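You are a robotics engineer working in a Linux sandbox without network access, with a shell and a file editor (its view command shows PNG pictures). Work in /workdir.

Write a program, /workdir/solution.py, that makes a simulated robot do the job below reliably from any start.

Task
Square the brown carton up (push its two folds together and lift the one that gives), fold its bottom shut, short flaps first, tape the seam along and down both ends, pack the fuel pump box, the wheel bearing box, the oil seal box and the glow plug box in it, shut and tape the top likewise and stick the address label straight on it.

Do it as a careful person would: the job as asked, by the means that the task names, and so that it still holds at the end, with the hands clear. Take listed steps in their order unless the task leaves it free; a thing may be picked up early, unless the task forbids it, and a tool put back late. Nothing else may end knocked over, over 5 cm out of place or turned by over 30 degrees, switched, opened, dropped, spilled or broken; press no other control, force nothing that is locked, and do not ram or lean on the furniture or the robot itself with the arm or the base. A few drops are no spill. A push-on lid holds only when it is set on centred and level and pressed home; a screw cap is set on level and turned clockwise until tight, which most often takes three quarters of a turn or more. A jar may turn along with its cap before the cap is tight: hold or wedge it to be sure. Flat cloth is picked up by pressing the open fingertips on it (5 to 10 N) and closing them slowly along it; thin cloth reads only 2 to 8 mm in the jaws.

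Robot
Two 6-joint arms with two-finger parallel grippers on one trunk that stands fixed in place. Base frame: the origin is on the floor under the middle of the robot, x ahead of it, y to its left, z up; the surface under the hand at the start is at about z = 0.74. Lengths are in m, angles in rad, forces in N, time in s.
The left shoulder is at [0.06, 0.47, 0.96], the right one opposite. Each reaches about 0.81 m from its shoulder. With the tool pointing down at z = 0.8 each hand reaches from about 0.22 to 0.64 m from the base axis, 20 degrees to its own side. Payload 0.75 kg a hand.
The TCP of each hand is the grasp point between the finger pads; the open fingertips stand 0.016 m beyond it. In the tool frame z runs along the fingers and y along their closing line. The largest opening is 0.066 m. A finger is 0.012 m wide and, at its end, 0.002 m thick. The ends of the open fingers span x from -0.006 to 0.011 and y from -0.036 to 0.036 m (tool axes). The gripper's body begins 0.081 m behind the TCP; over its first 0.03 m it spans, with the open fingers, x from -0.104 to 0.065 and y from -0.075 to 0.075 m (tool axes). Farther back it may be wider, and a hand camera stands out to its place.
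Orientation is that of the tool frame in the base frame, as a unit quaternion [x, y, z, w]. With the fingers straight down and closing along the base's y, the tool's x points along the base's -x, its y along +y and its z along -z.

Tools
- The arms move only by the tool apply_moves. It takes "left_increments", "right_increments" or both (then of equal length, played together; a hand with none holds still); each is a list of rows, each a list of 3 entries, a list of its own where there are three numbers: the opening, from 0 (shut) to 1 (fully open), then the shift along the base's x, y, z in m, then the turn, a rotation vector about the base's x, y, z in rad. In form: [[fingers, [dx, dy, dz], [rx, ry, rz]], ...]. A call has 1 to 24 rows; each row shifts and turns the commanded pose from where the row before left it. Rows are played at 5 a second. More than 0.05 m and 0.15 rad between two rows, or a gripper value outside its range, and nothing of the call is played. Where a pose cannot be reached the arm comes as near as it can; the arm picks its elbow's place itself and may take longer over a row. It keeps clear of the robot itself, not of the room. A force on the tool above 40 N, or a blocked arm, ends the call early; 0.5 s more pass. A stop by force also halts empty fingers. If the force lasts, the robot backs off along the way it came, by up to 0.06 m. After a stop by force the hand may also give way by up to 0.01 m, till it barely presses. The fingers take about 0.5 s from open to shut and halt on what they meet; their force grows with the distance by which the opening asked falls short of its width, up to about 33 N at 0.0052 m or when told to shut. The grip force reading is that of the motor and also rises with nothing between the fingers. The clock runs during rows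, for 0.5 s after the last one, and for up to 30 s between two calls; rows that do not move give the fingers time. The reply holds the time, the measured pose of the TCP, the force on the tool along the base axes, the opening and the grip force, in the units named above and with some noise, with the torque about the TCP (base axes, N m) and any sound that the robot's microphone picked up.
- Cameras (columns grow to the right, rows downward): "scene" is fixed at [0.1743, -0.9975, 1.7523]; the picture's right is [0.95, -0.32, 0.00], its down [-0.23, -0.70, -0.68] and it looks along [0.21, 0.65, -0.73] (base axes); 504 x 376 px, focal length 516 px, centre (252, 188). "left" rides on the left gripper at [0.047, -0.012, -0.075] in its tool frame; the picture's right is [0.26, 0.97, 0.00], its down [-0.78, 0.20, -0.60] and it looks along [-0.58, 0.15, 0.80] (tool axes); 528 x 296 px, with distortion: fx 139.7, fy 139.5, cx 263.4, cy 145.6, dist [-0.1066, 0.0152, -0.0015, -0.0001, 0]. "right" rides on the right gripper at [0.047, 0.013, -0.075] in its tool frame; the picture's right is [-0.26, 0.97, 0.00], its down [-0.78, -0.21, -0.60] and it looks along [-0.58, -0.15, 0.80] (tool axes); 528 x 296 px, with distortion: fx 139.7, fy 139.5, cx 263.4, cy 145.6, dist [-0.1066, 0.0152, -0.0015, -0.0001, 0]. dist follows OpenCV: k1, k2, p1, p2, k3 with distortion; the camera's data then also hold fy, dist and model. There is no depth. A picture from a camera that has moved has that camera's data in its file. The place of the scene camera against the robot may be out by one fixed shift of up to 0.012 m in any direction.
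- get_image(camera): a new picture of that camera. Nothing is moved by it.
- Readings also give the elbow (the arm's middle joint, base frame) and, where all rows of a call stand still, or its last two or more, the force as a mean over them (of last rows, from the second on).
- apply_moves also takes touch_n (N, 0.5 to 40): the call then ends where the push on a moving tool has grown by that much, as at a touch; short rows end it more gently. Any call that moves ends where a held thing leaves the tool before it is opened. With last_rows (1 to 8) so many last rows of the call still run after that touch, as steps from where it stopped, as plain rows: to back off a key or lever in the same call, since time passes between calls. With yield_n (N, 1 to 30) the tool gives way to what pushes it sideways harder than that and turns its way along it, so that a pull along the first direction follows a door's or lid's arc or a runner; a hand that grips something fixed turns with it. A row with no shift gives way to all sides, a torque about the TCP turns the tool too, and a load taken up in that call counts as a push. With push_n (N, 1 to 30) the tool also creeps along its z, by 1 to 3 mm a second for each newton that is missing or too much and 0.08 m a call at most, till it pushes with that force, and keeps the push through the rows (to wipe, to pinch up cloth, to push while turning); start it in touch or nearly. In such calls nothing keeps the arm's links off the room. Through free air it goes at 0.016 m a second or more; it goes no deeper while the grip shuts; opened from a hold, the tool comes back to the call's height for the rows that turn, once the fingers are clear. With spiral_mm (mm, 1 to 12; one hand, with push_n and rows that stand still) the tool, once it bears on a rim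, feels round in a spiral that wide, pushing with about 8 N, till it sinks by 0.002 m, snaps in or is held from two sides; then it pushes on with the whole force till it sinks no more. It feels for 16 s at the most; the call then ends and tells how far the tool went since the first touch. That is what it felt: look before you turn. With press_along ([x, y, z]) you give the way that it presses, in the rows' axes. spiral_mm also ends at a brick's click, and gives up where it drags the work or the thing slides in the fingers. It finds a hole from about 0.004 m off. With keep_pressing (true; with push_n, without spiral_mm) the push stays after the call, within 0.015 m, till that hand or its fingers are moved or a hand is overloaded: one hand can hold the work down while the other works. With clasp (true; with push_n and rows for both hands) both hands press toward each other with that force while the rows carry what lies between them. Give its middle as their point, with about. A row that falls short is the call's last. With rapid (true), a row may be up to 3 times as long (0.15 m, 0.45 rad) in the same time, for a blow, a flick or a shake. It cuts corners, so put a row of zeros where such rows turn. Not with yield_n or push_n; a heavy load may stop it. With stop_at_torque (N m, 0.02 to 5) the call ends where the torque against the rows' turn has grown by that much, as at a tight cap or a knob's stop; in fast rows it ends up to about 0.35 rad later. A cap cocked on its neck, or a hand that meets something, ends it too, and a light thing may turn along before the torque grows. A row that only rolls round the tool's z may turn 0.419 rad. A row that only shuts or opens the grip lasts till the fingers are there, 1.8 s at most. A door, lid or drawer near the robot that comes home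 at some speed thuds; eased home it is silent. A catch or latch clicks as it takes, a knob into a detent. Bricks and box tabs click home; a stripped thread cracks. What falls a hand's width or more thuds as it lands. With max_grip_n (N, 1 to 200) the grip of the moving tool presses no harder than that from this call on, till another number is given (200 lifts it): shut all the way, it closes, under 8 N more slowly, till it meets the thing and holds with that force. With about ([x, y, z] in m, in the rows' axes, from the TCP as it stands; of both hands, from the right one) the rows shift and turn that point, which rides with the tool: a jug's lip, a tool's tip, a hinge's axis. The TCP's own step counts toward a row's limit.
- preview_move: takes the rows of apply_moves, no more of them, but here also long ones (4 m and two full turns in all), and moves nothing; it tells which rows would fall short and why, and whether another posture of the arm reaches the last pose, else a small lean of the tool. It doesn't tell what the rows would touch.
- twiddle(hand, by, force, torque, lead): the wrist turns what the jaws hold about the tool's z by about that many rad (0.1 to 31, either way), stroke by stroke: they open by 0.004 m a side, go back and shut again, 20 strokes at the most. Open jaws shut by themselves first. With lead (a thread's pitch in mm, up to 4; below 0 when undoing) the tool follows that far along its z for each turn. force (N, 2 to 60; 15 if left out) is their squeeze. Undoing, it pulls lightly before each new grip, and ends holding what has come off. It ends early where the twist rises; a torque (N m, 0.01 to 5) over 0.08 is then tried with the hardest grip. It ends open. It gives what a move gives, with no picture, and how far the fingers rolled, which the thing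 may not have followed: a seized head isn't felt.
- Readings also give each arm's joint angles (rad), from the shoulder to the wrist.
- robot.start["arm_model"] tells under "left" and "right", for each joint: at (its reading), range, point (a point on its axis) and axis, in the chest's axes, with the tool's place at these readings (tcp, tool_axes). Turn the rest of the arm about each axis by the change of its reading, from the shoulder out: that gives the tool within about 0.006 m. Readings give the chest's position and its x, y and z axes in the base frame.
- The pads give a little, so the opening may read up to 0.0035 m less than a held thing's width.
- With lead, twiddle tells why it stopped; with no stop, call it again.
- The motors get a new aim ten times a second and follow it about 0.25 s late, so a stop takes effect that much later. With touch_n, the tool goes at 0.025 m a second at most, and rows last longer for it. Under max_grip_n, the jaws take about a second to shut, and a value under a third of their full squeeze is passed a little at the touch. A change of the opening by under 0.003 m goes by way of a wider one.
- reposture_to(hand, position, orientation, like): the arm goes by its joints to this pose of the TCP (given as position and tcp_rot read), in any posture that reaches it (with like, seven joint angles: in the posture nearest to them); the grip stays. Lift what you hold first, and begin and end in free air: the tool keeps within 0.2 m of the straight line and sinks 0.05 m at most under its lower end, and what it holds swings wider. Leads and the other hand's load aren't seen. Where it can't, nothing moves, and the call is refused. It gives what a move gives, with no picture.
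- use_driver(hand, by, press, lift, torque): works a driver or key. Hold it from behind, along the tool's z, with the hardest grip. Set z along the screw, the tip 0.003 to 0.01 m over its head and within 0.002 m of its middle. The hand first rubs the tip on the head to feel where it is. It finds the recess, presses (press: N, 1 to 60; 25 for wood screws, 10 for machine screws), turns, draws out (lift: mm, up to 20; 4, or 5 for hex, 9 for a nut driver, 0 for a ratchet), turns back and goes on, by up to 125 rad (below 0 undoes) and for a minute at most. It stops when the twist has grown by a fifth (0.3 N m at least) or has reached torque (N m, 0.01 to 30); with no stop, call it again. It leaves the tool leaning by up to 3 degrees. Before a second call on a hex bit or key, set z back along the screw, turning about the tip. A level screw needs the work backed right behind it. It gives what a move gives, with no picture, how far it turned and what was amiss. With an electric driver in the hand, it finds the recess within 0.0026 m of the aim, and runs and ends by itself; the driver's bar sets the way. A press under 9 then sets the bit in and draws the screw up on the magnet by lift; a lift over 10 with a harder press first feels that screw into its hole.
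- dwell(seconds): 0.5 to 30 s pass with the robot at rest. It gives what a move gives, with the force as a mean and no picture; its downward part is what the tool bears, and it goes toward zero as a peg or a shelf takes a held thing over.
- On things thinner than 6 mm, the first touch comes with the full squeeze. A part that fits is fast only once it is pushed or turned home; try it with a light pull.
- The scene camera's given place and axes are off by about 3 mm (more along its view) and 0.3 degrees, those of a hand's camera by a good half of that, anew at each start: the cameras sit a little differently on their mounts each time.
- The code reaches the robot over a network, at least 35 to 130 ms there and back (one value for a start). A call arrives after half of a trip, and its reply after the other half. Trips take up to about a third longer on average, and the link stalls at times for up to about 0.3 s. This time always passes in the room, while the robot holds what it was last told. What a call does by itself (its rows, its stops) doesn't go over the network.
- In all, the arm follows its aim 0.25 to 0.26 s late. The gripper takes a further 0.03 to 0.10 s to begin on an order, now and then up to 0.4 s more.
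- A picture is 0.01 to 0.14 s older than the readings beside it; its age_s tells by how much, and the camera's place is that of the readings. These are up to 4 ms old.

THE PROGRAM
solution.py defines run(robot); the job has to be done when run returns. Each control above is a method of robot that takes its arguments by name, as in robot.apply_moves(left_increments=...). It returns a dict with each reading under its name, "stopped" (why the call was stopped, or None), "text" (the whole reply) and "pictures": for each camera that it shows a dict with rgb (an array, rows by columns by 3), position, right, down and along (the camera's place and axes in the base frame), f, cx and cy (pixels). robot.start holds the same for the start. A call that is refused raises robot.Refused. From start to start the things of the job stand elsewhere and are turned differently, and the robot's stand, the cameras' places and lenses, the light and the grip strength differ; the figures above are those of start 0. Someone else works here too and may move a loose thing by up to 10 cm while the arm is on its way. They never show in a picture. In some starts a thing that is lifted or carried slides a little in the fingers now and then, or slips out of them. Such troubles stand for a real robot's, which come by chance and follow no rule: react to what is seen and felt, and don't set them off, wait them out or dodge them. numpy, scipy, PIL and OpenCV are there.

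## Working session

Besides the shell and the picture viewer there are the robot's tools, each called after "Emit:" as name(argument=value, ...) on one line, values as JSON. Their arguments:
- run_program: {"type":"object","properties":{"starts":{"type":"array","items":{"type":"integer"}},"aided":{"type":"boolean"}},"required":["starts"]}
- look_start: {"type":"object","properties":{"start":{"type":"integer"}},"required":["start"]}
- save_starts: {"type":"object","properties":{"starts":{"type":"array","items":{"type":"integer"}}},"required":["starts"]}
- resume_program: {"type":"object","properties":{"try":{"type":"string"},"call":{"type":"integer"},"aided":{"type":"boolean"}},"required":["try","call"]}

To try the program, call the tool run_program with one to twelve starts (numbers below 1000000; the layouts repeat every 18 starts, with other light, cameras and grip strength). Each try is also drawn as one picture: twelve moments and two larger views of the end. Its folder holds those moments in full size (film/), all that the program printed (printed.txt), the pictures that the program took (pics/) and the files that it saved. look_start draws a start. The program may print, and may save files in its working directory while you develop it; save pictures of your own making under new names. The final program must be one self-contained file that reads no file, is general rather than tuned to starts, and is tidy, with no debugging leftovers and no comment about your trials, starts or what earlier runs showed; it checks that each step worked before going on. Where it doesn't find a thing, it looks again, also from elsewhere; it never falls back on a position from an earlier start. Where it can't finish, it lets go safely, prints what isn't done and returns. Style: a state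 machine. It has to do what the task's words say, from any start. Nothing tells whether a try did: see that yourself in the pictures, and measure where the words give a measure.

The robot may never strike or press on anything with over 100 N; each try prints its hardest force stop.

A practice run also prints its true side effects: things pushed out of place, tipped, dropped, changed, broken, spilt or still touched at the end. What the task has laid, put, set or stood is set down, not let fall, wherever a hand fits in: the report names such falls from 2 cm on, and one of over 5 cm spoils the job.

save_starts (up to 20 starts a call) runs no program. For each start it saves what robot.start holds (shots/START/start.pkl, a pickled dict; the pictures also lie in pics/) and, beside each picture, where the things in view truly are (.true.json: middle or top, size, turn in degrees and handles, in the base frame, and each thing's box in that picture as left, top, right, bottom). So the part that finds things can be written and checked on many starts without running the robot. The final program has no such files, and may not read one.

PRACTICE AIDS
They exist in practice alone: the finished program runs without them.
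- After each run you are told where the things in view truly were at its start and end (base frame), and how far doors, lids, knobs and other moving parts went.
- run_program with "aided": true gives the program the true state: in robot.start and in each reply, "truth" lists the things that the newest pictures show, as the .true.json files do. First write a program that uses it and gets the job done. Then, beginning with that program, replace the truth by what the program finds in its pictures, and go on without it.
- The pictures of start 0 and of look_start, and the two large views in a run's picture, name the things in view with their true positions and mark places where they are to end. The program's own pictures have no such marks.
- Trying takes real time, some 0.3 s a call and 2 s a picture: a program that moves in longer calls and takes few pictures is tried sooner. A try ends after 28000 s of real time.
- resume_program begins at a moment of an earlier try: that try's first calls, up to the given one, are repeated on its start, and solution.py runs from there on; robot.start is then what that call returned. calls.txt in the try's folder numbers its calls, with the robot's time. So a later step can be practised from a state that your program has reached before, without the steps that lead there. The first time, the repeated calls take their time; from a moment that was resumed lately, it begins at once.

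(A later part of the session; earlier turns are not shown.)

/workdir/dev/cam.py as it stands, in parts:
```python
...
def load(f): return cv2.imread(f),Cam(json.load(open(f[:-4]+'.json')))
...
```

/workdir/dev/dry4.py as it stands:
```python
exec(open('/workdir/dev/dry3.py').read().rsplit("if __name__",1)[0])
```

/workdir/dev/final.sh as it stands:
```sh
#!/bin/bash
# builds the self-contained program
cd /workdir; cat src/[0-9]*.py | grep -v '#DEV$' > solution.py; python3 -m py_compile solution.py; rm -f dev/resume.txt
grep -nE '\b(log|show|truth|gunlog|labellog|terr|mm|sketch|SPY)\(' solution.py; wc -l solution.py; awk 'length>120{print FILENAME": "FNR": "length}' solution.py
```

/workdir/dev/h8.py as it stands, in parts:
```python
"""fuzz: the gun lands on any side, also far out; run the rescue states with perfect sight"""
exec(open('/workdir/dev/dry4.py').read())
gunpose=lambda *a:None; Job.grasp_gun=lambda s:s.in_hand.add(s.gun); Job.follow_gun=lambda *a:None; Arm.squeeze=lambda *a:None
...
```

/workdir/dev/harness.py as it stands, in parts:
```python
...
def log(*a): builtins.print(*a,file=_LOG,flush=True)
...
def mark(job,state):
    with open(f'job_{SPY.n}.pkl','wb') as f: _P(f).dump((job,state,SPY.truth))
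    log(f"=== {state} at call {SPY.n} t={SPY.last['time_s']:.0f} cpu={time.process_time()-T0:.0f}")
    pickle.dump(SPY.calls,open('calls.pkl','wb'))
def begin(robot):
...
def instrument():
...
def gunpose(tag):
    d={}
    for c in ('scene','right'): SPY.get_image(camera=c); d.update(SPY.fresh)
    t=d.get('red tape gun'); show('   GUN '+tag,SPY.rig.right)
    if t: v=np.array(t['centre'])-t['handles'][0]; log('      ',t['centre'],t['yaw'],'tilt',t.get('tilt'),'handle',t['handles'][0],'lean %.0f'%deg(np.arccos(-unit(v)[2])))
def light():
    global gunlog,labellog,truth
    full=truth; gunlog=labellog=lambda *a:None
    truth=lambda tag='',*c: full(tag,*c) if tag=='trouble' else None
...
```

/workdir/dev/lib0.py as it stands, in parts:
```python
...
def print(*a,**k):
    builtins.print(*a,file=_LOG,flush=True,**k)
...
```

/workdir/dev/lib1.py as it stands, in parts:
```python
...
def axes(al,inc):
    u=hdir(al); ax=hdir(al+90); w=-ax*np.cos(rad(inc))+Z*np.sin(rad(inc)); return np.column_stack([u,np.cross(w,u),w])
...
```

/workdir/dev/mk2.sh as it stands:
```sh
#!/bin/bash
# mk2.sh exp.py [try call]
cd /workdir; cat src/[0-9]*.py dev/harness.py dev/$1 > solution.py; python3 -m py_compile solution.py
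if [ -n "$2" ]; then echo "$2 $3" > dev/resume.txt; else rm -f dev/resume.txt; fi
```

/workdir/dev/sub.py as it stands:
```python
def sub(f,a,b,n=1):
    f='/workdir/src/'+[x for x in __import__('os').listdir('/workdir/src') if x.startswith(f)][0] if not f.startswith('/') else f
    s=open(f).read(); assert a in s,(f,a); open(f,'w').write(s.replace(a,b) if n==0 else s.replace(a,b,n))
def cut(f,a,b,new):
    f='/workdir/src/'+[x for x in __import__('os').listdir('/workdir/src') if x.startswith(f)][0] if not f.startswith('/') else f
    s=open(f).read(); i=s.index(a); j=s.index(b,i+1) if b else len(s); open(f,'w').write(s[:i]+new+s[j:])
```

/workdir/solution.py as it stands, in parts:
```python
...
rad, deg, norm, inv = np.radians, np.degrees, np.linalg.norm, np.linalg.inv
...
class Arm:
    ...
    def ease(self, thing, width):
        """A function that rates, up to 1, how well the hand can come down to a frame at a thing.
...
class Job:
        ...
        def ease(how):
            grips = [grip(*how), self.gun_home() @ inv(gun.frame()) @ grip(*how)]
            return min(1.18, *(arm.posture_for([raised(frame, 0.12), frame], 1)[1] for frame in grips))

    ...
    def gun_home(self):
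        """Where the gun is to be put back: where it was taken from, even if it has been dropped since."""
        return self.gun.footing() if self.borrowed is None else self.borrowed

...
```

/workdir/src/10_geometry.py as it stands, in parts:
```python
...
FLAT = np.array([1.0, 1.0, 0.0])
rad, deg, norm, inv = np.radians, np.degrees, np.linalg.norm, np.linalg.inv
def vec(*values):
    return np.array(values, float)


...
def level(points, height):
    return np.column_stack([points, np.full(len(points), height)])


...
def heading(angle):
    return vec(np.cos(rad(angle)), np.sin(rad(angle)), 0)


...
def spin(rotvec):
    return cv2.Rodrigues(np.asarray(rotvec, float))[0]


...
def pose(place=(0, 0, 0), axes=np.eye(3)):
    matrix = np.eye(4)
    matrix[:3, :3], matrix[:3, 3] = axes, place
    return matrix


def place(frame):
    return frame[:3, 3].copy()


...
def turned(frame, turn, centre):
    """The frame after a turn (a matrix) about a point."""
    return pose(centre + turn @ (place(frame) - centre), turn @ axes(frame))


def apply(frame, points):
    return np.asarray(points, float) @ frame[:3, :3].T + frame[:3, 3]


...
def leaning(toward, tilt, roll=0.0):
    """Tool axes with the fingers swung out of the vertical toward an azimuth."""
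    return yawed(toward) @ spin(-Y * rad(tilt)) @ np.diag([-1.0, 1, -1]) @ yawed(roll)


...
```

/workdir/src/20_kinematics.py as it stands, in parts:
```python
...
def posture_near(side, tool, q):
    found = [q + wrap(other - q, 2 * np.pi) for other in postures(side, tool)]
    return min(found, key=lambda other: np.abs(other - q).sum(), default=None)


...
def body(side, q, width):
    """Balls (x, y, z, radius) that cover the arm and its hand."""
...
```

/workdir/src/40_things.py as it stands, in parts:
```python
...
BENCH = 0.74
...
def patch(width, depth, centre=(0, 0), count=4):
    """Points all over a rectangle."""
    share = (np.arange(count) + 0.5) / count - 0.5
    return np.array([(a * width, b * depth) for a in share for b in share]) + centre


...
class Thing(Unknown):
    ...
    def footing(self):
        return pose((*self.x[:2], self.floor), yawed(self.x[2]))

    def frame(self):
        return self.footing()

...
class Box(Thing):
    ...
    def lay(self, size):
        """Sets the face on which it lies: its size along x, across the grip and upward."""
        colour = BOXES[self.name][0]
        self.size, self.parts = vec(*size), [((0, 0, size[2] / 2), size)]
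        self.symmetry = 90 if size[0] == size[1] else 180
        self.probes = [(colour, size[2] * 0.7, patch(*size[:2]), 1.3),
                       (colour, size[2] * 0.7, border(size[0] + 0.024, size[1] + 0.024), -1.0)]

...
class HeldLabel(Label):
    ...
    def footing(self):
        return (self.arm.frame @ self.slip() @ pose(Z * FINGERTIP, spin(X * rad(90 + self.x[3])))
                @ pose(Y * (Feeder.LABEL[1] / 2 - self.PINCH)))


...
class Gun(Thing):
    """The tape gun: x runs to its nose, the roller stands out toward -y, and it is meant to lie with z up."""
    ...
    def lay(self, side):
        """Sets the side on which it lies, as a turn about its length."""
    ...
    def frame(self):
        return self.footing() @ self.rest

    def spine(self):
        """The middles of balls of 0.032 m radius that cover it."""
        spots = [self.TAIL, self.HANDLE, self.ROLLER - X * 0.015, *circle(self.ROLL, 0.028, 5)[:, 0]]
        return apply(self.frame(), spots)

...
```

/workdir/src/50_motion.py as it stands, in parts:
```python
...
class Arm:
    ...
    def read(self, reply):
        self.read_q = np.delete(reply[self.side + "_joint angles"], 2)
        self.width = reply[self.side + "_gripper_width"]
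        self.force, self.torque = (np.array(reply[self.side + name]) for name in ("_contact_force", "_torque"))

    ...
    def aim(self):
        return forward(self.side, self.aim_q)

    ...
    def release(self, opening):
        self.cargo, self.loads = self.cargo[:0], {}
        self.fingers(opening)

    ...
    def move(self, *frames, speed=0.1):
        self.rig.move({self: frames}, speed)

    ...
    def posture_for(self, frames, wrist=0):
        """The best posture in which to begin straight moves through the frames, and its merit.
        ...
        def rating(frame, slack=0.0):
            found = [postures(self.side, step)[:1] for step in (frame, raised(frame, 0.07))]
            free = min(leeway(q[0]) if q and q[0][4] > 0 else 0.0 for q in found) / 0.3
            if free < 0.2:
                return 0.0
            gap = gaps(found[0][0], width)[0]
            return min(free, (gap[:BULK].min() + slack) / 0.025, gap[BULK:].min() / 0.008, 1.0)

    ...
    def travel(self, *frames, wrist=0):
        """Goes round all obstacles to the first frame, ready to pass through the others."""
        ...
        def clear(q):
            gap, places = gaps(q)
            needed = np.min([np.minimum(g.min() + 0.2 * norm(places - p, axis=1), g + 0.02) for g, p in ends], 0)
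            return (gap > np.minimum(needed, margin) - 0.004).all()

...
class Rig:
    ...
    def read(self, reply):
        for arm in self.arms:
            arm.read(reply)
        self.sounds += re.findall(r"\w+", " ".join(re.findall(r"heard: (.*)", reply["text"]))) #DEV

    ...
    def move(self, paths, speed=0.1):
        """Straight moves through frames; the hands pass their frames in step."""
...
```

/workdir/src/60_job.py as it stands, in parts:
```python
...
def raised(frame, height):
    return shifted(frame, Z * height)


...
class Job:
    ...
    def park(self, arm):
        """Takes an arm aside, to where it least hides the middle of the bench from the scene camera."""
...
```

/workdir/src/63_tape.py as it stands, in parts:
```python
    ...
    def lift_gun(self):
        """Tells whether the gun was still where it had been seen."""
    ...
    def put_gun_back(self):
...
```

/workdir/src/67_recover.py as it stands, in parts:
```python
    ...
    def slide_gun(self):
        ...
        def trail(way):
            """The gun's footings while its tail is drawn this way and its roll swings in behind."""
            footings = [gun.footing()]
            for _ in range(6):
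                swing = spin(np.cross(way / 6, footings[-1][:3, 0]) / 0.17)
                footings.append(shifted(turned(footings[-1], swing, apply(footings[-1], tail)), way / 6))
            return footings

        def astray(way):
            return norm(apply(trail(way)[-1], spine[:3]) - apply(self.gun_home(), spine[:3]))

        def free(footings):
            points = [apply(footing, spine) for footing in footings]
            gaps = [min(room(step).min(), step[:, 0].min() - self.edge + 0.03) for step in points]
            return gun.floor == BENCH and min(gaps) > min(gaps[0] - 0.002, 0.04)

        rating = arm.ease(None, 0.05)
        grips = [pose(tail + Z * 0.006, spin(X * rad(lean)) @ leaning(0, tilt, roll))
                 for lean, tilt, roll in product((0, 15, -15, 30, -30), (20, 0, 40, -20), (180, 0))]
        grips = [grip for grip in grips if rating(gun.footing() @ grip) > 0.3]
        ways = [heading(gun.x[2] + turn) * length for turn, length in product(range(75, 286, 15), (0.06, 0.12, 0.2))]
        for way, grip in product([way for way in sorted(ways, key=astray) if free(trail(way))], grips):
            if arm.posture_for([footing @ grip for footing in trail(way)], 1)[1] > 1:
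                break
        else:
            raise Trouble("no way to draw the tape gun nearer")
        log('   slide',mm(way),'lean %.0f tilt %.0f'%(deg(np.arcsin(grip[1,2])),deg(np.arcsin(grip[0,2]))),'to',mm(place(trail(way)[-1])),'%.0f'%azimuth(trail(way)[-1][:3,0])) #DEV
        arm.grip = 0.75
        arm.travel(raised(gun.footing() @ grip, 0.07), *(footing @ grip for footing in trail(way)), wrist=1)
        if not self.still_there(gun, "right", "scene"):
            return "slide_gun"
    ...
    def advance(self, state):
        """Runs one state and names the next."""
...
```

```bash
cd /workdir && python3 - <<'E'
exec(open('/workdir/dev/sub.py').read())
sub('67','pose(tail + Z * 0.006, spin','pose(tail * FLAT + Z * 0.033, spin')
sub('67','(20, 0, 40, -20), (180, 0))]','(20, 0, 40, -20, -35), (180, 0))]')
sub('67','if rating(gun.footing() @ grip) > 0.3]','if rating(gun.footing() @ grip) > 0.15]')
E
(for s in 1 2 3 4; do OMP_NUM_THREADS=1 timeout 560 python3 dev/h8.py $s 60 > /tmp/h8_$s.txt 2>&1 & done; wait); cat /tmp/h8_?.txt | grep -v "^(" | cut -c1-200; cat /tmp/h8_?.txt | grep "^(" | sort | awk '{k=$1 $2 $3; c[k]+=$4} END{for(k in c) print k,c[k]}' | sort; ls runs/104_start50/job_* runs/098_start50/job_* | head -60 | tr '\n' ' '; grep "===" runs/098_start50/log.txt | head -20
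```

```text
7 0 (659,-552)75 ok ['   slide (-173,100,0) lean -14 tilt 20 to (589,-535,740) 13'] 2s
17 180 (645,-514)-68 ok ['   slide (-186,-74,0) lean 0 tilt 20 to (550,-505,740) -11'] 1s
7 180 (661,-397)-52 many ['   slide (-55,-23,0) lean 0 tilt 20 to (637,-394,740) -34', '   slide (4,60,0) lean 0 tilt -20 to (614,-357,740) -50', '   slide (54,25,0) lean 0 tilt -20 to (628,-348,740) 
1 90 (582,-553)136 FAIL no way to draw the tape gun nearer [] 0s
0 0 (560,-630)138 ok ['   slide (-168,-109,0) lean 0 tilt -20 to (513,-684,740) 75'] 1s
16 0 (659,-552)75 ok ['   slide (-173,100,0) lean -14 tilt 20 to (589,-535,740) 13'] 3s
1 90 (645,-472)101 ok ['   slide (-180,-87,0) lean -15 tilt 0 to (567,-585,740) 50'] 1s
3 90 (643,-443)121 FAIL no way to draw the tape gun nearer [] 0s
3 180 (588,-465)-80 ok ['   slide (-182,-84,0) lean 0 tilt 20 to (516,-476,740) -18'] 1s
16 180 (640,-435)119 ok ['   slide (-194,-48,0) lean 0 tilt -35 to (576,-506,740) 56'] 2s
1 180 (606,-612)43 ok ['   slide (-137,146,0) lean 0 tilt 20 to (484,-588,740) -14'] 2s
16 0 (659,-552)75 ok ['   slide (-173,100,0) lean -14 tilt 20 to (589,-535,740) 13'] 3s
3 -90 (614,-530)40 ok ['   slide (-77,92,0) lean 0 tilt 20 to (565,-513,740) 2'] 1s
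17 0 (607,-468)-118 ok ['   slide (-117,27,0) lean 0 tilt -20 to (577,-442,740) -79'] 1s
9 0 (635,-462)168 FAIL no way to draw the tape gun nearer [] 0s
0 0 (676,-454)76 ok ['   slide (-138,-145,0) lean -14 tilt 20 to (584,-612,740) 55'] 1s
1 0 (568,-524)212 ok ['   slide (-88,82,0) lean 0 tilt -20 to (555,-486,740) -108'] 3s
('fetch_gun',0,'FAIL') 1
('fetch_gun',0,'ok') 73
('fetch_gun',1,'ok') 7
('tip_gun',0,'FAIL') 2
('tip_gun',0,'ok') 59
('tip_gun',1,'ok') 2
('turn_gun',0,'ok') 31
('turn_gun',1,'ok') 4
('turn_gun',5,'many') 1
runs/098_start50/job_113.pkl runs/098_start50/job_129.pkl runs/098_start50/job_156.pkl runs/098_start50/job_176.pkl runs/098_start50/job_205.pkl runs/098_start50/job_223.pkl runs/098_start50/job_293.pkl runs/098_start50/job_303.pkl runs/098_start50/job_31.pkl runs/098_start50/job_312.pkl runs/098_start50/job_352.pkl runs/098_start50/job_383.pkl runs/098_start50/job_415.pkl runs/098_start50/job_456.pkl runs/098_start50/job_481.pkl runs/098_start50/job_49.pkl runs/098_start50/job_522.pkl runs/098_start50/job_553.pkl runs/098_start50/job_589.pkl runs/098_start50/job_609.pkl runs/098_start50/job_650.pkl runs/098_start50/job_680.pkl runs/098_start50/job_704.pkl runs/098_start50/job_738.pkl runs/098_start50/job_752.pkl runs/098_start50/job_79.pkl runs/098_start50/job_82.pkl runs/098_start50/job_825.pkl runs/098_start50/job_836.pkl runs/098_start50/job_844.pkl runs/098_start50/job_864.pkl runs/098_start50/job_877.pkl runs/098_start50/job_901.pkl runs/098_start50/job_904.pkl runs/104_start50/job_447.pkl runs/104_start50/job_476.pkl runs/104_start50/job_500.pkl runs/104_start50/job_529.pkl runs/104_start50/job_567.pkl runs/104_start50/job_591.pkl runs/104_start50/job_613.pkl runs/104_start50/job_642.pkl runs/104_start50/job_671.pkl runs/104_start50/job_703.pkl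 runs/104_start50/job_732.pkl runs/104_start50/job_764.pkl runs/104_start50/job_789.pkl runs/104_start50/job_822.pkl runs/104_start50/job_851.pkl runs/104_start50/job_887.pkl === lay_out at call 31 t=45 cpu=17
=== take_flap at call 49 t=79 cpu=20
=== lift at call 79 t=116 cpu=21
=== square_up at call 82 t=129 cpu=21
=== stand_up at call 113 t=170 cpu=23
=== fold_short at call 129 t=183 cpu=24
=== fold_long at call 156 t=226 cpu=25
=== shut at call 176 t=251 cpu=26
=== take_gun at call 205 t=291 cpu=26
=== tape at call 223 t=312 cpu=28
=== put_gun_back at call 293 t=388 cpu=31
=== check_tape at call 303 t=408 cpu=32
=== turn_over at call 312 t=432 cpu=34
=== spread at call 352 t=480 cpu=36
=== pack at call 383 t=520 cpu=38
=== pack at call 415 t=566 cpu=40
=== pack at call 456 t=619 cpu=42
=== pack at call 481 t=648 cpu=43
=== pack at call 522 t=699 cpu=46
=== pack at call 553 t=733 cpu=47
```

```bash
cd /workdir && python3 - <<'E'
exec(open('/workdir/dev/sub.py').read())
sub('67','''        for way, grip in product([way for way in sorted(ways, key=astray) if free(trail(way))], grips):
''','''        ways = [way for way in sorted(ways, key=astray) if astray(way) < astray(np.zeros(3)) and free(trail(way))]
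        for way, grip in product(ways, grips):
''')
E
cat dev/x4.py; echo ----; cat dev/x5.py; echo ----; cat dev/x6.py; echo ----; cat dev/x7.py; grep -n "gun" runs/098_start50/log.txt | head -12
```

```text
def spy_on(names, cams=('scene',)):
    for name in names:
        def wrapit(name):
            f=getattr(Arm,name)
            def g(s,*a,**k):
                top=not getattr(SPY,'d2',0); SPY.d2=getattr(SPY,'d2',0)+1
                try: r=f(s,*a,**k)
                finally: SPY.d2-=1
                if top:
                    c=truth2(*cams); sh=difference(s.aim,s.frame)[0]; log(f'{name} {s.side[0]} #{SPY.n} e{mm(sh)} F{fm(s.force)}',c)
                return r
            setattr(Arm,name,g)
        wrapit(name)
def truth2(*cams):
    d={}
    for c in cams: SPY.get_image(camera=c); d.update(SPY.fresh)
    c=true_carton(d)
    return c and f"o{mm(place(c.frame()))} az{azimuth(c.frame()[:3,0]):.0f} t{deg(np.arccos(abs(c.frame()[2,2]))):.0f} U{fm(c.flaps[0])} L{fm(c.flaps[1])}"
----
def run(robot): steps(robot,stop=('pack',))
----
def run(robot): steps(robot,stop=('turn_over',),verbose=('turn_gun','tip_gun'),limit=12)
----
def run(robot): light(); chaos(robot); steps(robot)
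31:=== take_gun at call 205 t=291 cpu=26
32:  again #209 tape gun moved 2 q0.62 at(445,-489)6 err(-3,-3,0)
33:  again #213 tape gun moved 0 q0.60 at(445,-489)6 err(-3,-3,0)
34:  follow_gun #223 x(-1,-0,-1)(0,43,-0) truth-est centre(-0,-4,0) handle(-1,-4,1) tilt2 roller in carton(-345,183,-39) o(378,-197,866)
36:  follow_gun #229 x(1,-1,-3)(0,43,0) truth-est centre(2,-2,-0) handle(2,-1,-0) tilt90 roller in carton(-167,-5,-42) o(378,-197,866)
46:=== put_gun_back at call 293 t=388 cpu=31
47:  again #303 tape gun moved 9 q0.62 at(454,-491)6 err(-3,-2,0)
151:=== take_gun at call 738 t=976 cpu=58
152:  again #742 tape gun moved 1 q0.62 at(454,-492)6 err(-3,-3,0)
153:  again #746 tape gun moved 0 q0.59 at(453,-492)6 err(-4,-3,0)
154:  follow_gun #752 x(-0,0,1)(0,44,-0) truth-est centre(-1,-5,1) handle(-1,-4,0) tilt2 roller in carton(-344,178,40) o(384,-195,792)
156:  follow_gun #758 x(3,-1,-2)(1,50,0) truth-est centre(3,-3,-0) handle(2,-2,0) tilt96 roller in carton(-159,-21,-46) o(384,-195,792)
```

```bash
cd /workdir && cat > dev/x9.py <<'E'
def plant(job,x,y,yaw,side):
    """test rig: carries the gun far out and lets it go there, low over the bench"""
    arm,gun=job.right,job.gun
    while not job.lift_gun(): pass
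    hold=job.held_gun.hold(); best=None
    for roll,pitch,dz in product((0,10,-10,20,-20,30,-30),(0,10,-10,20,-20),(0,)):
        g=Gun(); g.lay(side); g.x=vec(x,y,yaw); f=g.frame(); c=apply(f,Gun.ROLL)
        f=turned(f,axes(g.footing())@spin(X*rad(roll))@spin(Y*rad(pitch))@axes(g.footing()).T,c)
        g.frame=lambda f=f:f; low=min((g.spine()[:,2]-0.03).min(),9); f=raised(f,BENCH+0.012-low); t=f@inv(hold)
        q,m=arm.posture_for([raised(t,0.06),t])
        if m>0.9:
            b=body('right',posture_near('right',t,q),0.03)
            if (b[:,2]-b[:,3]).min()>BENCH+0.004 and (best is None or abs(roll)+abs(pitch)<best[0]): best=(abs(roll)+abs(pitch),t,roll,pitch)
    if not best: log('PLANT impossible',x,y,yaw,side); job.put_gun_back(); return False
    arm.travel(raised(best[1],0.06),best[1]); arm.move(best[1],speed=0.05); arm.release(0.95); arm.move(arm.aim@pose(Z*-0.06),speed=0.05)
    log('PLANTED',x,y,yaw,side,best[2:]); gunpose('planted'); return True
def run(robot):
    light(); job,state=begin(robot); instrument(); job.park(job.left)
    for case in CASES:
        if not plant(job,*case): continue
        job.failed='tape'; state='recover'; job.visits.clear(); n=0
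        while state not in('fold_long','check_tape','give_up') and (n:=n+1)<14:
            state=job.advance(state); mark(job,state)
        if state not in('fold_long','check_tape'): break
CASES=[(0.659,-0.552,75,0),(0.66,-0.46,76,0),(0.63,-0.53,45,-90),(0.64,-0.5,90,90)]
E
dev/mk2.sh x9.py 098_start50 415
```

```text
(no output)
```

Emit:
resume_program(try="098_start50", call=415, aided=true)

```text
start 50: the program ran to its end; ended at 1421 s after 533 calls; force stops 0; side effects: none; picture: runs/106_start50/film.png
truly, at the start (base frame, m): brown carton middle [0.349, -0.112, 0.742], turned -74.0 degrees; fuel pump box middle [0.413, 0.239, 0.76], turned -115.0 degrees; brown carton inside top [0.306, -0.124, 0.818], turned -74.0 degrees; wheel bearing box middle [0.344, 0.093, 0.752], turned -66.0 degrees; oil seal box middle [0.446, 0.082, 0.756], turned 154.0 degrees; glow plug box middle [0.298, 0.206, 0.754], turned 70.0 degrees; address label middle [0.553, 0.129, 0.815], turned -65.0 degrees; brown carton left wall middle [0.339, -0.078, 0.748], turned to 2.0 degrees (shut 90.0, open 0.0); brown carton left bottom flap middle [0.258, -0.101, 0.748], turned to 0.0 degrees (shut 90.0, open 0.0); brown carton front bottom flap middle [0.263, -0.136, 0.742], turned to 0.0 degrees (shut 90.0, open 0.0); brown carton back wall middle [0.389, -0.256, 0.751], turned to 178.0 degrees (shut 90.0, open 0.0); brown carton back bottom flap middle [0.304, -0.28, 0.751], turned to 0.0 degrees (shut 90.0, open 0.0); brown carton left top flap middle [0.421, -0.055, 0.748], turned to 0.0 degrees (shut 90.0, open 0.0); brown carton front top flap middle [0.435, -0.088, 0.742], turned to 0.0 degrees (shut 90.0, open 0.0); brown carton back top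 flap middle [0.475, -0.232, 0.751], turned to 0.0 degrees (shut 90.0, open 0.0); label feeder middle [0.576, 0.139, 0.777], turned -65.0 degrees
truly, at the end (base frame, m): brown carton middle [0.417, -0.124, 0.792], turned -28.0 degrees; fuel pump box middle [0.315, 0.015, 0.76], turned -30.0 degrees; wheel bearing box middle [0.344, 0.093, 0.752], turned -66.0 degrees; oil seal box middle [0.446, 0.082, 0.756], turned 154.0 degrees; glow plug box middle [0.298, 0.206, 0.754], turned 70.0 degrees; address label middle [0.553, 0.129, 0.815], turned -65.0 degrees; red tape gun middle [0.455, -0.484, 0.769], turned 11.0 degrees; brown carton back top flap middle [0.343, -0.276, 0.878], turned to -23.7 degrees (shut 90.0, open 0.0); brown carton back wall middle [0.35, -0.262, 0.793], turned to 92.6 degrees (shut 90.0, open 0.0); brown carton right top flap middle [0.482, -0.245, 0.877], turned to 0.6 degrees (shut 90.0, open 0.0); brown carton right wall middle [0.482, -0.246, 0.793], turned to 87.4 degrees (shut 90.0, open 0.0); brown carton right bottom flap middle [0.448, -0.229, 0.746], turned to 89.7 degrees (shut 90.0, open 0.0); folded blue t-shirt middle [0.458, -0.847, 0.769], turned -89.0 degrees; folded blue t-shirt middle [0.476, -0.842, 0.749], turned -91.0 degrees; label feeder middle [0.576, 0.139, 0.777], turned -65.0 degrees; brown carton front bottom flap middle [0.399, -0.158, 0.742], turned to 89.9 degrees (shut 90.0, open 0.0)
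truly, parts that move: brown carton left wall turns from 90 (shut) to 0 (open) degrees: 2 at the start, 2 to 87.4 on the way, 87.4 at the end; brown carton left bottom flap turns from 90 (shut) to 0 (open) degrees: 0 at the start, 0 to 89.7 on the way, 89.7 at the end; brown carton front bottom flap turns from 90 (shut) to 0 (open) degrees: 0 at the start, 0 to 89.9 on the way, 89.9 at the end; brown carton back wall turns from 90 (shut) to 0 (open) degrees: 178 at the start, 92.6 to 178 on the way, 92.6 at the end; brown carton back bottom flap turns from 90 (shut) to 0 (open) degrees: 0 at the start, 0 to 89.9 on the way, 89.9 at the end; brown carton left top flap turns from 90 (shut) to 0 (open) degrees: 0 at the start, -0.7 to 0 on the way, -0.7 at the end; brown carton front top flap turns from 90 (shut) to 0 (open) degrees: 0 at the start, -16.6 to 0 on the way, -16.6 at the end; brown carton back top flap turns from 90 (shut) to 0 (open) degrees: 0 at the start, -23.7 to 0 on the way, -23.7 at the end
```

```bash
cd /workdir && cat runs/106_start50/printed.txt; cut -c1-170 runs/106_start50/log.txt | grep -v "follow #\|carton \[" | head -120
```

```text
  again #421 tape gun moved 0 q0.61 at(454,-491)6 err(-3,-2,0)
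  again #428 tape gun moved 0 q0.59 at(453,-491)6 err(-4,-2,0)
  follow_gun #437 x(0,0,-2)(0,41,0) truth-est centre(-0,-4,0) handle(-1,-3,3) tilt1 roller in carton(-350,188,42) o(384,-193,793)
PLANTED 0.659 -0.552 75 0 (-10, 10)
   GUN planted #444 r (641,-630,857) e(-2,0,-2) r(0,-0,0) F(3,-3,-1) w62.6 lee0.21
       [0.669, -0.558, 0.769] 73.0 tilt 0 handle [0.658, -0.652, 0.769] lean 90
   FALLEN tape gun True 0.53 0 (665,-563,740) 72 TRUE [0.669, -0.558, 0.769] 73.0 tilt 0
=== fetch_gun at call 473 t=646 cpu=22
=== slide_gun at call 473 t=646 cpu=22
   slide (-190,62,0) lean -14 tilt 20 to (570,-579,740) 14
  again #477 tape gun moved 4 q0.57 at(668,-563)72 err(-1,-5,-1)
  again #479 tape gun moved 0 q0.57 at(668,-563)72 err(-1,-5,-1)
   straddle the tape gun's handle 0 5.3
   GUN gripped #493 r (648,-691,777) e(2,-3,4) r(-0,-0,-0) F(-1,1,1) w26.4 lee0.10
       [0.67, -0.558, 0.769] 74.0 tilt 0 handle [0.661, -0.653, 0.769] lean 90
   GUN drawn #496 r (464,-631,783) e(8,-4,10) r(-1,-2,-0) F(4,-1,-0) w24.4 lee0.12
       [0.587, -0.582, 0.772] 14.0 tilt 7 handle [0.5, -0.622, 0.774] lean 89
=== recover at call 498 t=693 cpu=24
   wide ['0.38', '0.40']
   wide ['0.38', '0.38']
   FALLEN tape gun True 0.56 0 (583,-588,740) 14 TRUE [0.587, -0.585, 0.769] 15.0 tilt 0
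=== fetch_gun at call 528 t=733 cpu=43
  again #532 tape gun moved 1 q0.60 at(585,-588)15 err(-2,-3,-0)
  again #539 tape gun moved 0 q0.58 at(584,-589)15 err(-3,-4,-0)
  follow_gun #549 x(4,0,-1)(0,53,0) truth-est centre(-0,-5,0) handle(-1,-4,2) tilt11 roller in carton(-499,184,9) o(383,-193,793)
=== put_gun_back at call 549 t=775 cpu=46
  again #561 tape gun moved 2 q0.61 at(455,-490)6 err(-3,-2,-0)
=== recover at call 561 t=790 cpu=47
   FALLEN tape gun True 0.61 0 (456,-490,740) 5 TRUE [0.458, -0.488, 0.769] 6.0 tilt 0
=== fold_long at call 591 t=832 cpu=67
  again #595 tape gun moved 0 q0.61 at(455,-491)6 err(-3,-3,-0)
  again #602 tape gun moved 0 q0.59 at(455,-490)6 err(-3,-2,-0)
  follow_gun #610 x(1,-0,-1)(0,41,-0) truth-est centre(-1,-4,1) handle(-1,-3,2) tilt1 roller in carton(-343,167,48) o(384,-193,793)
PLANTED 0.66 -0.46 76 0 (0, 10)
   GUN planted #617 r (656,-540,862) e(-1,0,-3) r(0,0,0) F(-2,1,-1) w62.6 lee0.08
       [0.684, -0.468, 0.769] 99.0 tilt 0 handle [0.716, -0.558, 0.769] lean 90
   FALLEN tape gun True 0.54 0 (681,-474,740) 99 TRUE [0.684, -0.468, 0.769] 99.0 tilt 0
=== fetch_gun at call 644 t=921 cpu=88
=== slide_gun at call 644 t=921 cpu=88
   slide (-199,20,0) lean -30 tilt 0 to (610,-487,740) 37
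  again #647 tape gun moved 3 q0.56 at(684,-473)99 err(-0,-5,-0)
  again #649 tape gun moved 0 q0.56 at(684,-473)99 err(-0,-5,-0)
   straddle the tape gun's handle 0 -5.5
   GUN gripped #663 r (719,-595,774) e(-1,0,1) r(0,0,-0) F(1,-1,-1) w33.9 lee0.13
       [0.685, -0.468, 0.769] 100.0 tilt 0 handle [0.717, -0.558, 0.769] lean 90
   GUN drawn #666 r (522,-577,778) e(1,-2,5) r(0,-1,-1) F(4,0,-0) w24.1 lee0.51
       [0.615, -0.486, 0.78] 38.0 tilt 22 handle [0.552, -0.557, 0.774] lean 94
=== recover at call 668 t=964 cpu=90
   FALLEN tape gun True 0.57 0 (622,-499,740) 32 TRUE [0.626, -0.495, 0.769] 32.0 tilt 0
=== fetch_gun at call 697 t=998 cpu=108
  again #701 tape gun moved 2 q0.61 at(625,-499)32 err(-1,-4,-0)
  again #703 tape gun moved 0 q0.61 at(625,-499)32 err(-1,-4,-0)
  again #708 tape gun moved 1 q0.58 at(625,-500)32 err(-1,-5,-0)
  follow_gun #718 x(0,0,1)(0,42,-0) truth-est centre(1,-5,0) handle(1,-5,2) tilt1 roller in carton(-465,46,39) o(384,-193,793)
=== put_gun_back at call 718 t=1038 cpu=112
  again #730 tape gun moved 1 q0.61 at(454,-490)6 err(-3,-2,0)
=== recover at call 730 t=1053 cpu=113
   FALLEN tape gun True 0.61 0 (454,-490,740) 6 TRUE [0.457, -0.488, 0.769] 6.0 tilt 0
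=== fold_long at call 760 t=1096 cpu=129
  again #765 tape gun moved 0 q0.61 at(454,-490)6 err(-3,-2,0)
  again #769 tape gun moved 0 q0.59 at(454,-490)6 err(-3,-2,0)
  follow_gun #777 x(2,0,-2)(-0,44,0) truth-est centre(-0,-4,1) handle(-1,-3,2) tilt3 roller in carton(-349,179,39) o(384,-193,793)
PLANTED 0.63 -0.53 45 -90 (0, 20)
   GUN planted #784 r (534,-563,829) e(0,1,-3) r(0,0,0) F(2,-0,-3) w62.9 lee0.21
       [0.595, -0.541, 0.799] 23.0 tilt 90 handle [0.507, -0.578, 0.805] lean 86
   FALLEN tape gun True 0.37 90 (529,-555,740) 26 TRUE [0.536, -0.556, 0.789] 19.0 tilt 90
=== tip_gun at call 814 t=1186 cpu=153
  again #817 tape gun moved 6 q0.38 at(534,-558)20 err(-2,-2,1)
  again #819 tape gun moved 0 q0.38 at(534,-558)19 err(-2,-2,0)
   straddle the tape gun's handle 0 2.3
   GUN rolled #831 r (454,-587,783) e(-1,-1,-1) r(-0,1,0) F(0,0,-2) w31.0 lee0.65
       [0.532, -0.543, 0.791] 32.0 tilt 146 handle [0.445, -0.581, 0.787] lean 92
   GUN free #835 r (430,-545,821) e(1,-2,3) r(-0,-1,-1) F(2,-1,-4) w66.1 lee0.78
       [0.522, -0.516, 0.786] 26.0 tilt 165 handle [0.433, -0.541, 0.808] lean 77
=== recover at call 835 t=1227 cpu=154
   wide ['0.38', '0.40']
   FALLEN tape gun True 0.49 180 (499,-519,740) 26 TRUE [0.502, -0.514, 0.767] 27.0 tilt 176
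=== turn_gun at call 864 t=1262 cpu=175
  again #868 tape gun moved 1 q0.57 at(499,-519)27 err(-3,-5,-0)
   straddle the tape gun's handle 0 0.3
   GUN hung #882 r (482,-507,1085) e(-3,0,-2) r(-0,1,0) F(-2,1,-6) w22.0 lee0.53
       [0.489, -0.518, 0.943] -156.0 tilt 84 handle [0.49, -0.498, 1.036] lean 12
   GUN there #886 r (449,-511,1096) e(1,-2,-2) r(-0,0,-0) F(4,-1,-3) w22.3 lee0.79
       [0.456, -0.492, 0.95] -2.0 tilt 82 handle [0.446, -0.509, 1.043] lean 12
   GUN nose #889 r (537,-502,1041) e(1,-2,1) r(-0,-0,-0) F(-0,-0,-0) w22.0 lee0.43
       [0.554, -0.481, 0.893] 2.0 tilt 81 handle [0.542, -0.499, 0.986] lean 13
   GUN laid #893 r (332,-524,776) e(2,-2,2) r(0,-1,-0) F(-3,0,6) w23.8 lee0.18
       [0.474, -0.507, 0.773] -1.0 tilt 6 handle [0.381, -0.523, 0.763] lean 96
=== recover at call 895 t=1336 cpu=176
   FALLEN tape gun True 0.61 0 (468,-502,740) 2 TRUE [0.471, -0.499, 0.769] 3.0 tilt 0
=== fold_long at call 924 t=1370 cpu=198
  again #928 tape gun moved 0 q0.61 at(468,-502)3 err(-3,-3,-0)
  again #932 tape gun moved 0 q0.59 at(468,-502)3 err(-3,-3,-0)
  follow_gun #939 x(-0,0,-1)(0,41,0) truth-est centre(-1,-4,2) handle(-1,-3,3) tilt1 roller in carton(-363,184,46) o(384,-193,793)
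PLANT impossible 0.64 -0.5 90 90
  again #948 tape gun moved 5 q0.61 at(452,-487)12 err(-3,-3,1)
```

View /workdir/runs/106_start50/film.png

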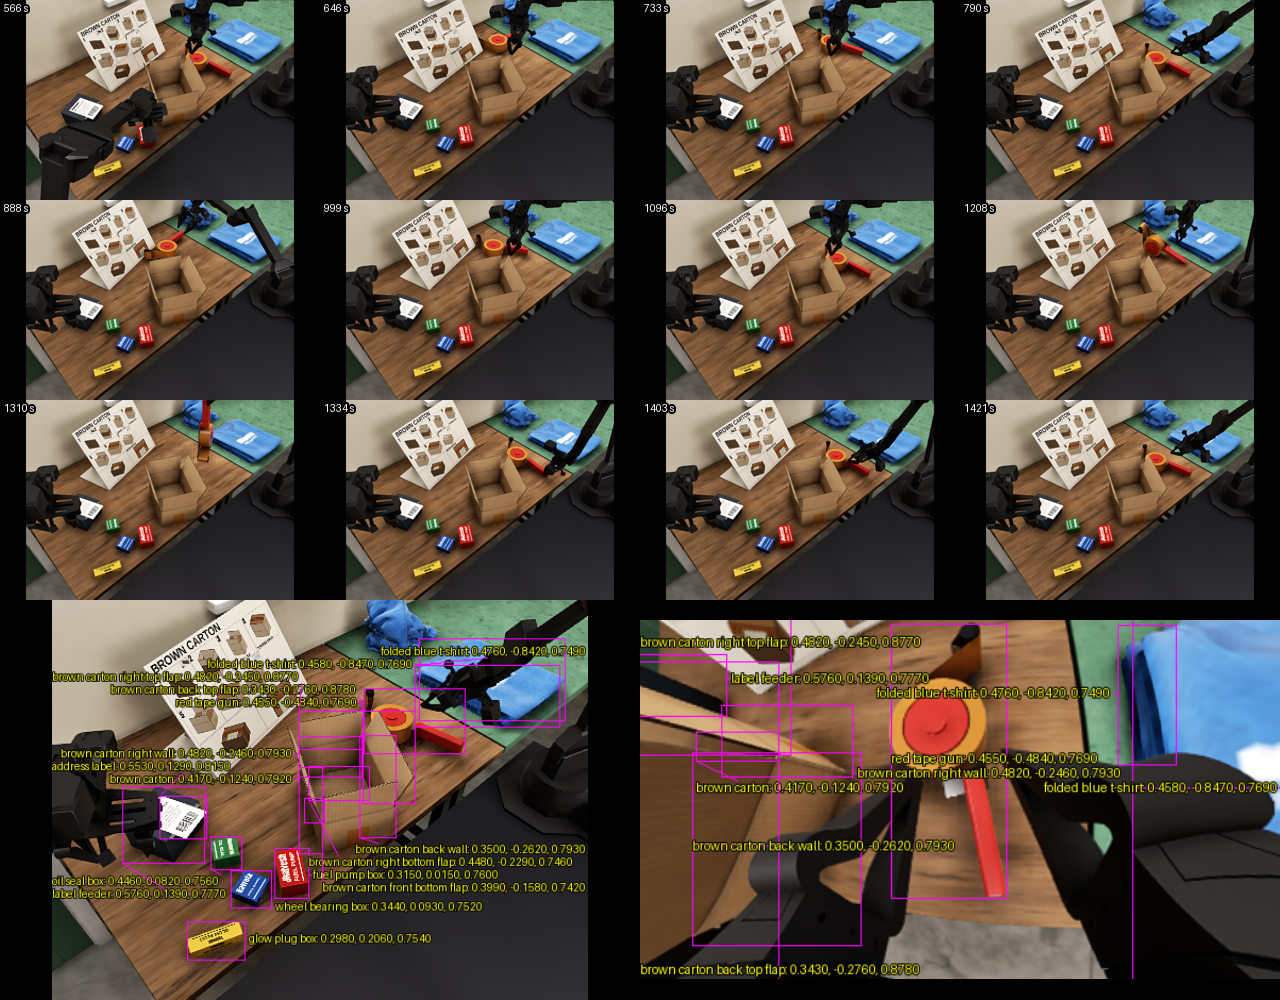

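```bash
cd /workdir && cat > /tmp/q2.py <<'E'
exec(open('/workdir/dev/dry4.py').read())
j=load(14,'pack'); gun=j.gun; arm=j.right; j.park(j.left); j.park(arm); gun.lay(90); gun.x=vec(0.529,-0.555,26)
def rolling(sense, tilt, roll):
    start = pose(apply(gun.frame(), Gun.HANDLE) + Z * 0.005, leaning(gun.x[2], tilt, roll))
    end = raised(turned(start, spin(heading(gun.x[2]) * rad(-55 * sense)), place(start)), 0.021)
    return [raised(start, 0.12), start, raised(start, 0.015), end, end @ pose(Z * -0.06)]
for how in product((1,-1),(10,20,30,0,40),(0,180)): print(how, round(arm.posture_for(rolling(*how),1)[1],2))
room=j.room(gun)
for sense in (1,-1): print(room(apply(gun.footing(), level(patch(0.2, 0.1, (0.07, 0.065 * sense), 8), 0.03))).min())
E
python3 /tmp/q2.py; sed -n '/def slide_gun/,/def find_carton/p' src/67_recover.py
```

```text
(1, 10, 0) 1.25
(1, 10, 180) -1.0
(1, 20, 0) 0.03
(1, 20, 180) 0.03
(1, 30, 0) -1.0
(1, 30, 180) -1.0
(1, 0, 0) 1.28
(1, 0, 180) -1.0
(1, 40, 0) -1.0
(1, 40, 180) -1.0
(-1, 10, 0) 1.18
(-1, 10, 180) 1.16
(-1, 20, 0) 1.25
(-1, 20, 180) 1.25
(-1, 30, 0) 1.26
(-1, 30, 180) 1.25
(-1, 0, 0) 1.07
(-1, 0, 180) 1.06
(-1, 40, 0) 1.25
(-1, 40, 180) 1.25
0.03246418294300642
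0.11300444833937466
    def slide_gun(self):
        """Draws a gun that lies too awkwardly for the other steps toward its place, by its tail."""
        gun, arm, room = self.gun, self.right, self.room(self.gun)
        tail, spine = apply(gun.rest, Gun.TAIL), apply(inv(gun.footing()), gun.spine())

        def trail(way):
            """The gun's footings while its tail is drawn this way and its roll swings in behind."""
            footings = [gun.footing()]
            for _ in range(6):
                swing = spin(np.cross(way / 6, footings[-1][:3, 0]) / 0.17)
                footings.append(shifted(turned(footings[-1], swing, apply(footings[-1], tail)), way / 6))
            return footings

        def astray(way):
            return norm(apply(trail(way)[-1], spine[:3]) - apply(self.gun_home(), spine[:3]))

        def free(footings):
            points = [apply(footing, spine) for footing in footings]
            gaps = [min(room(step).min(), step[:, 0].min() - self.edge + 0.03) for step in points]
            return gun.floor == BENCH and min(gaps) > min(gaps[0] - 0.002, 0.04)

        rating = arm.ease(None, 0.05)
        grips = [pose(tail * FLAT + Z * 0.033, spin(X * rad(lean)) @ leaning(0, tilt, roll))
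                 for lean, tilt, roll in product((0, 15, -15, 30, -30), (20, 0, 40, -20, -35), (180, 0))]
        grips = [grip for grip in grips if rating(gun.footing() @ grip) > 0.15]
        ways = [heading(gun.x[2] + turn) * length for turn, length in product(range(75, 286, 15), (0.06, 0.12, 0.2))]
        ways = [way for way in sorted(ways, key=astray) if astray(way) < astray(np.zeros(3)) and free(trail(way))]
        for way, grip in product(ways, grips):
            if arm.posture_for([footing @ grip for footing in trail(way)], 1)[1] > 1:
                break
        else:
            raise Trouble("no way to draw the tape gun nearer")
        log('   slide',mm(way),'lean %.0f tilt %.0f'%(deg(np.arcsin(grip[1,2])),deg(np.arcsin(grip[0,2]))),'to',mm(place(trail(way)[-1])),'%.0f'%azimuth(trail(way)[-1][:3,0])) #DEV
        arm.grip = 0.75
        arm.travel(raised(gun.footing() @ grip, 0.07), *(footing @ grip for footing in trail(way)), wrist=1)
        if not self.still_there(gun, "right", "scene"):
            return "slide_gun"
        arm.straddle(gun.footing() @ grip, 0.04, "the tape gun's handle")
        try:
            arm.squeeze(8)
            arm.fingers(0.0)
            gunpose('gripped') #DEV
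            arm.move(*(footing @ grip for footing in trail(way)[1:]), speed=0.05)
            gunpose('drawn') #DEV
        finally:
            arm.squeeze(200)
        arm.release(0.75)
        gun.put(trail(way)[-1])
        return "recover"

    def find_carton(self, shots):
```

```bash
cd /workdir && python3 - <<'E'
exec(open('/workdir/dev/sub.py').read())
cut('67','        gun, arm, room = self.gun, self.right, self.room(self.gun)','        def trail','''        gun, arm, room, home = self.gun, self.right, self.room(self.gun), self.gun_home()
        tail, spine = apply(gun.rest, Gun.TAIL), apply(inv(gun.footing()), gun.spine())
        corner = vec(self.edge - 0.03, place(home)[1] - 0.2)     # it stays ahead and to the left of this

''')
cut('67','        def astray(way):','        rating = arm.ease(None','''        def astray(way):
            return norm(apply(trail(way)[-1], spine[:3]) - apply(home, spine[:3]))

        def free(way):
            spines = [apply(footing, spine) for footing in trail(way)]
            gaps = [min(room(points).min(), (points[:, :2] - corner).min()) for points in spines]
            return gun.floor == BENCH and min(gaps) > min(gaps[0] - 0.002, 0.04)

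''')
sub('67','and free(trail(way))]','and free(way)]')
E
(for s in 1 2 ; do OMP_NUM_THREADS=1 timeout 560 python3 dev/h8.py $s 90 > /tmp/h8_$s.txt 2>&1 & done; wait); cat /tmp/h8_[12].txt | grep -v "^(" | cut -c1-130; cat dev/dryall.sh; dev/dryall.sh '!!' | tail; dev/final.sh; python3 -m pyflakes solution.py 2>&1 | head
```

```text
7 0 (659,-552)75 ok ['   slide (-173,100,0) lean -14 tilt 20 to (589,-535,740) 13'] 1s
17 180 (645,-514)-68 ok ['   slide (-186,-74,0) lean 0 tilt 20 to (550,-505,740) -11'] 1s
7 180 (661,-397)-52 FAIL no way to draw the tape gun nearer ['   slide (-55,-23,0) lean 0 tilt 20 to (637,-394,740) -34'] 1s
1 90 (582,-553)136 FAIL no way to draw the tape gun nearer [] 0s
0 0 (560,-630)138 ok ['   slide (-50,-33,0) lean 0 tilt -20 to (541,-631,740) 118', '   slide (-58,-13,0) lean 0 tilt -20 to (523,
17 -90 (583,-446)-161 FAIL no way to draw the tape gun nearer [] 0s
16 0 (659,-552)75 ok ['   slide (-173,100,0) lean -14 tilt 20 to (589,-535,740) 13'] 2s
1 90 (645,-472)101 ok ['   slide (-180,-87,0) lean -15 tilt 0 to (567,-585,740) 50'] 1s
3 90 (643,-443)121 FAIL no way to draw the tape gun nearer [] 0s
3 180 (588,-465)-80 ok ['   slide (-182,-84,0) lean 0 tilt 20 to (516,-476,740) -18'] 1s
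16 180 (640,-435)119 ok ['   slide (-194,-48,0) lean 0 tilt -35 to (576,-506,740) 56'] 1s
1 180 (606,-612)43 ok ['   slide (-137,146,0) lean 0 tilt 20 to (484,-588,740) -14'] 2s
7 0 (626,-393)114 ok ['   slide (-44,-112,0) lean -15 tilt 0 to (630,-488,740) 91'] 2s
7 0 (590,-480)-144 ok ['   slide (-94,75,0) lean 0 tilt -20 to (573,-443,740) -104'] 1s
17 180 (611,-470)-61 ok ['   slide (-86,-83,0) lean 0 tilt 20 to (589,-496,740) -21'] 1s
0 90 (589,-454)-158 FAIL no way to draw the tape gun nearer [] 0s
3 180 (633,-490)-24 ok ['   slide (-119,18,0) lean 0 tilt 20 to (522,-456,740) -16'] 1s
1 180 (582,-549)111 ok ['   slide (-199,-22,0) lean 0 tilt 0 to (509,-611,740) 49'] 2s
#!/bin/bash
cd /workdir; python3 dev/dry2.py $V 0 1 2 3 4 5 6 7 8 > /tmp/d1.txt 2>&1 & python3 dev/dry2.py $V 9 10 11 12 13 14 15 16 17 > /tmp/d2.txt 2>&1; wait; cat /tmp/d1.txt /tmp/d2.txt > /tmp/d.txt
python3 - "$1" <<'PY'
import re,sys
out=''
for l in open('/tmp/d.txt'):
    if ' edge ' in l: out+='\n'+l.split()[0]+':'
    elif re.search(sys.argv[1]+'|!!|Error',l): out+=' '+re.sub(r' rows \d+.*| at \(.*','',l.strip())+' |'
print(out)
PY
8:
9:
10:
11:
12:
13:
14:
15:
16:
17:
2501 solution.py
python3.13: No module named pyflakes
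```

```bash
cd /workdir && grep -c '!!' /tmp/d.txt; cp solution.py keep/sol_107.py; rm -rf keep/src_107; cp -r src keep/src_107; diff keep/sol_105.py solution.py | grep -c '^[<>]'
```

```text
0
117
```

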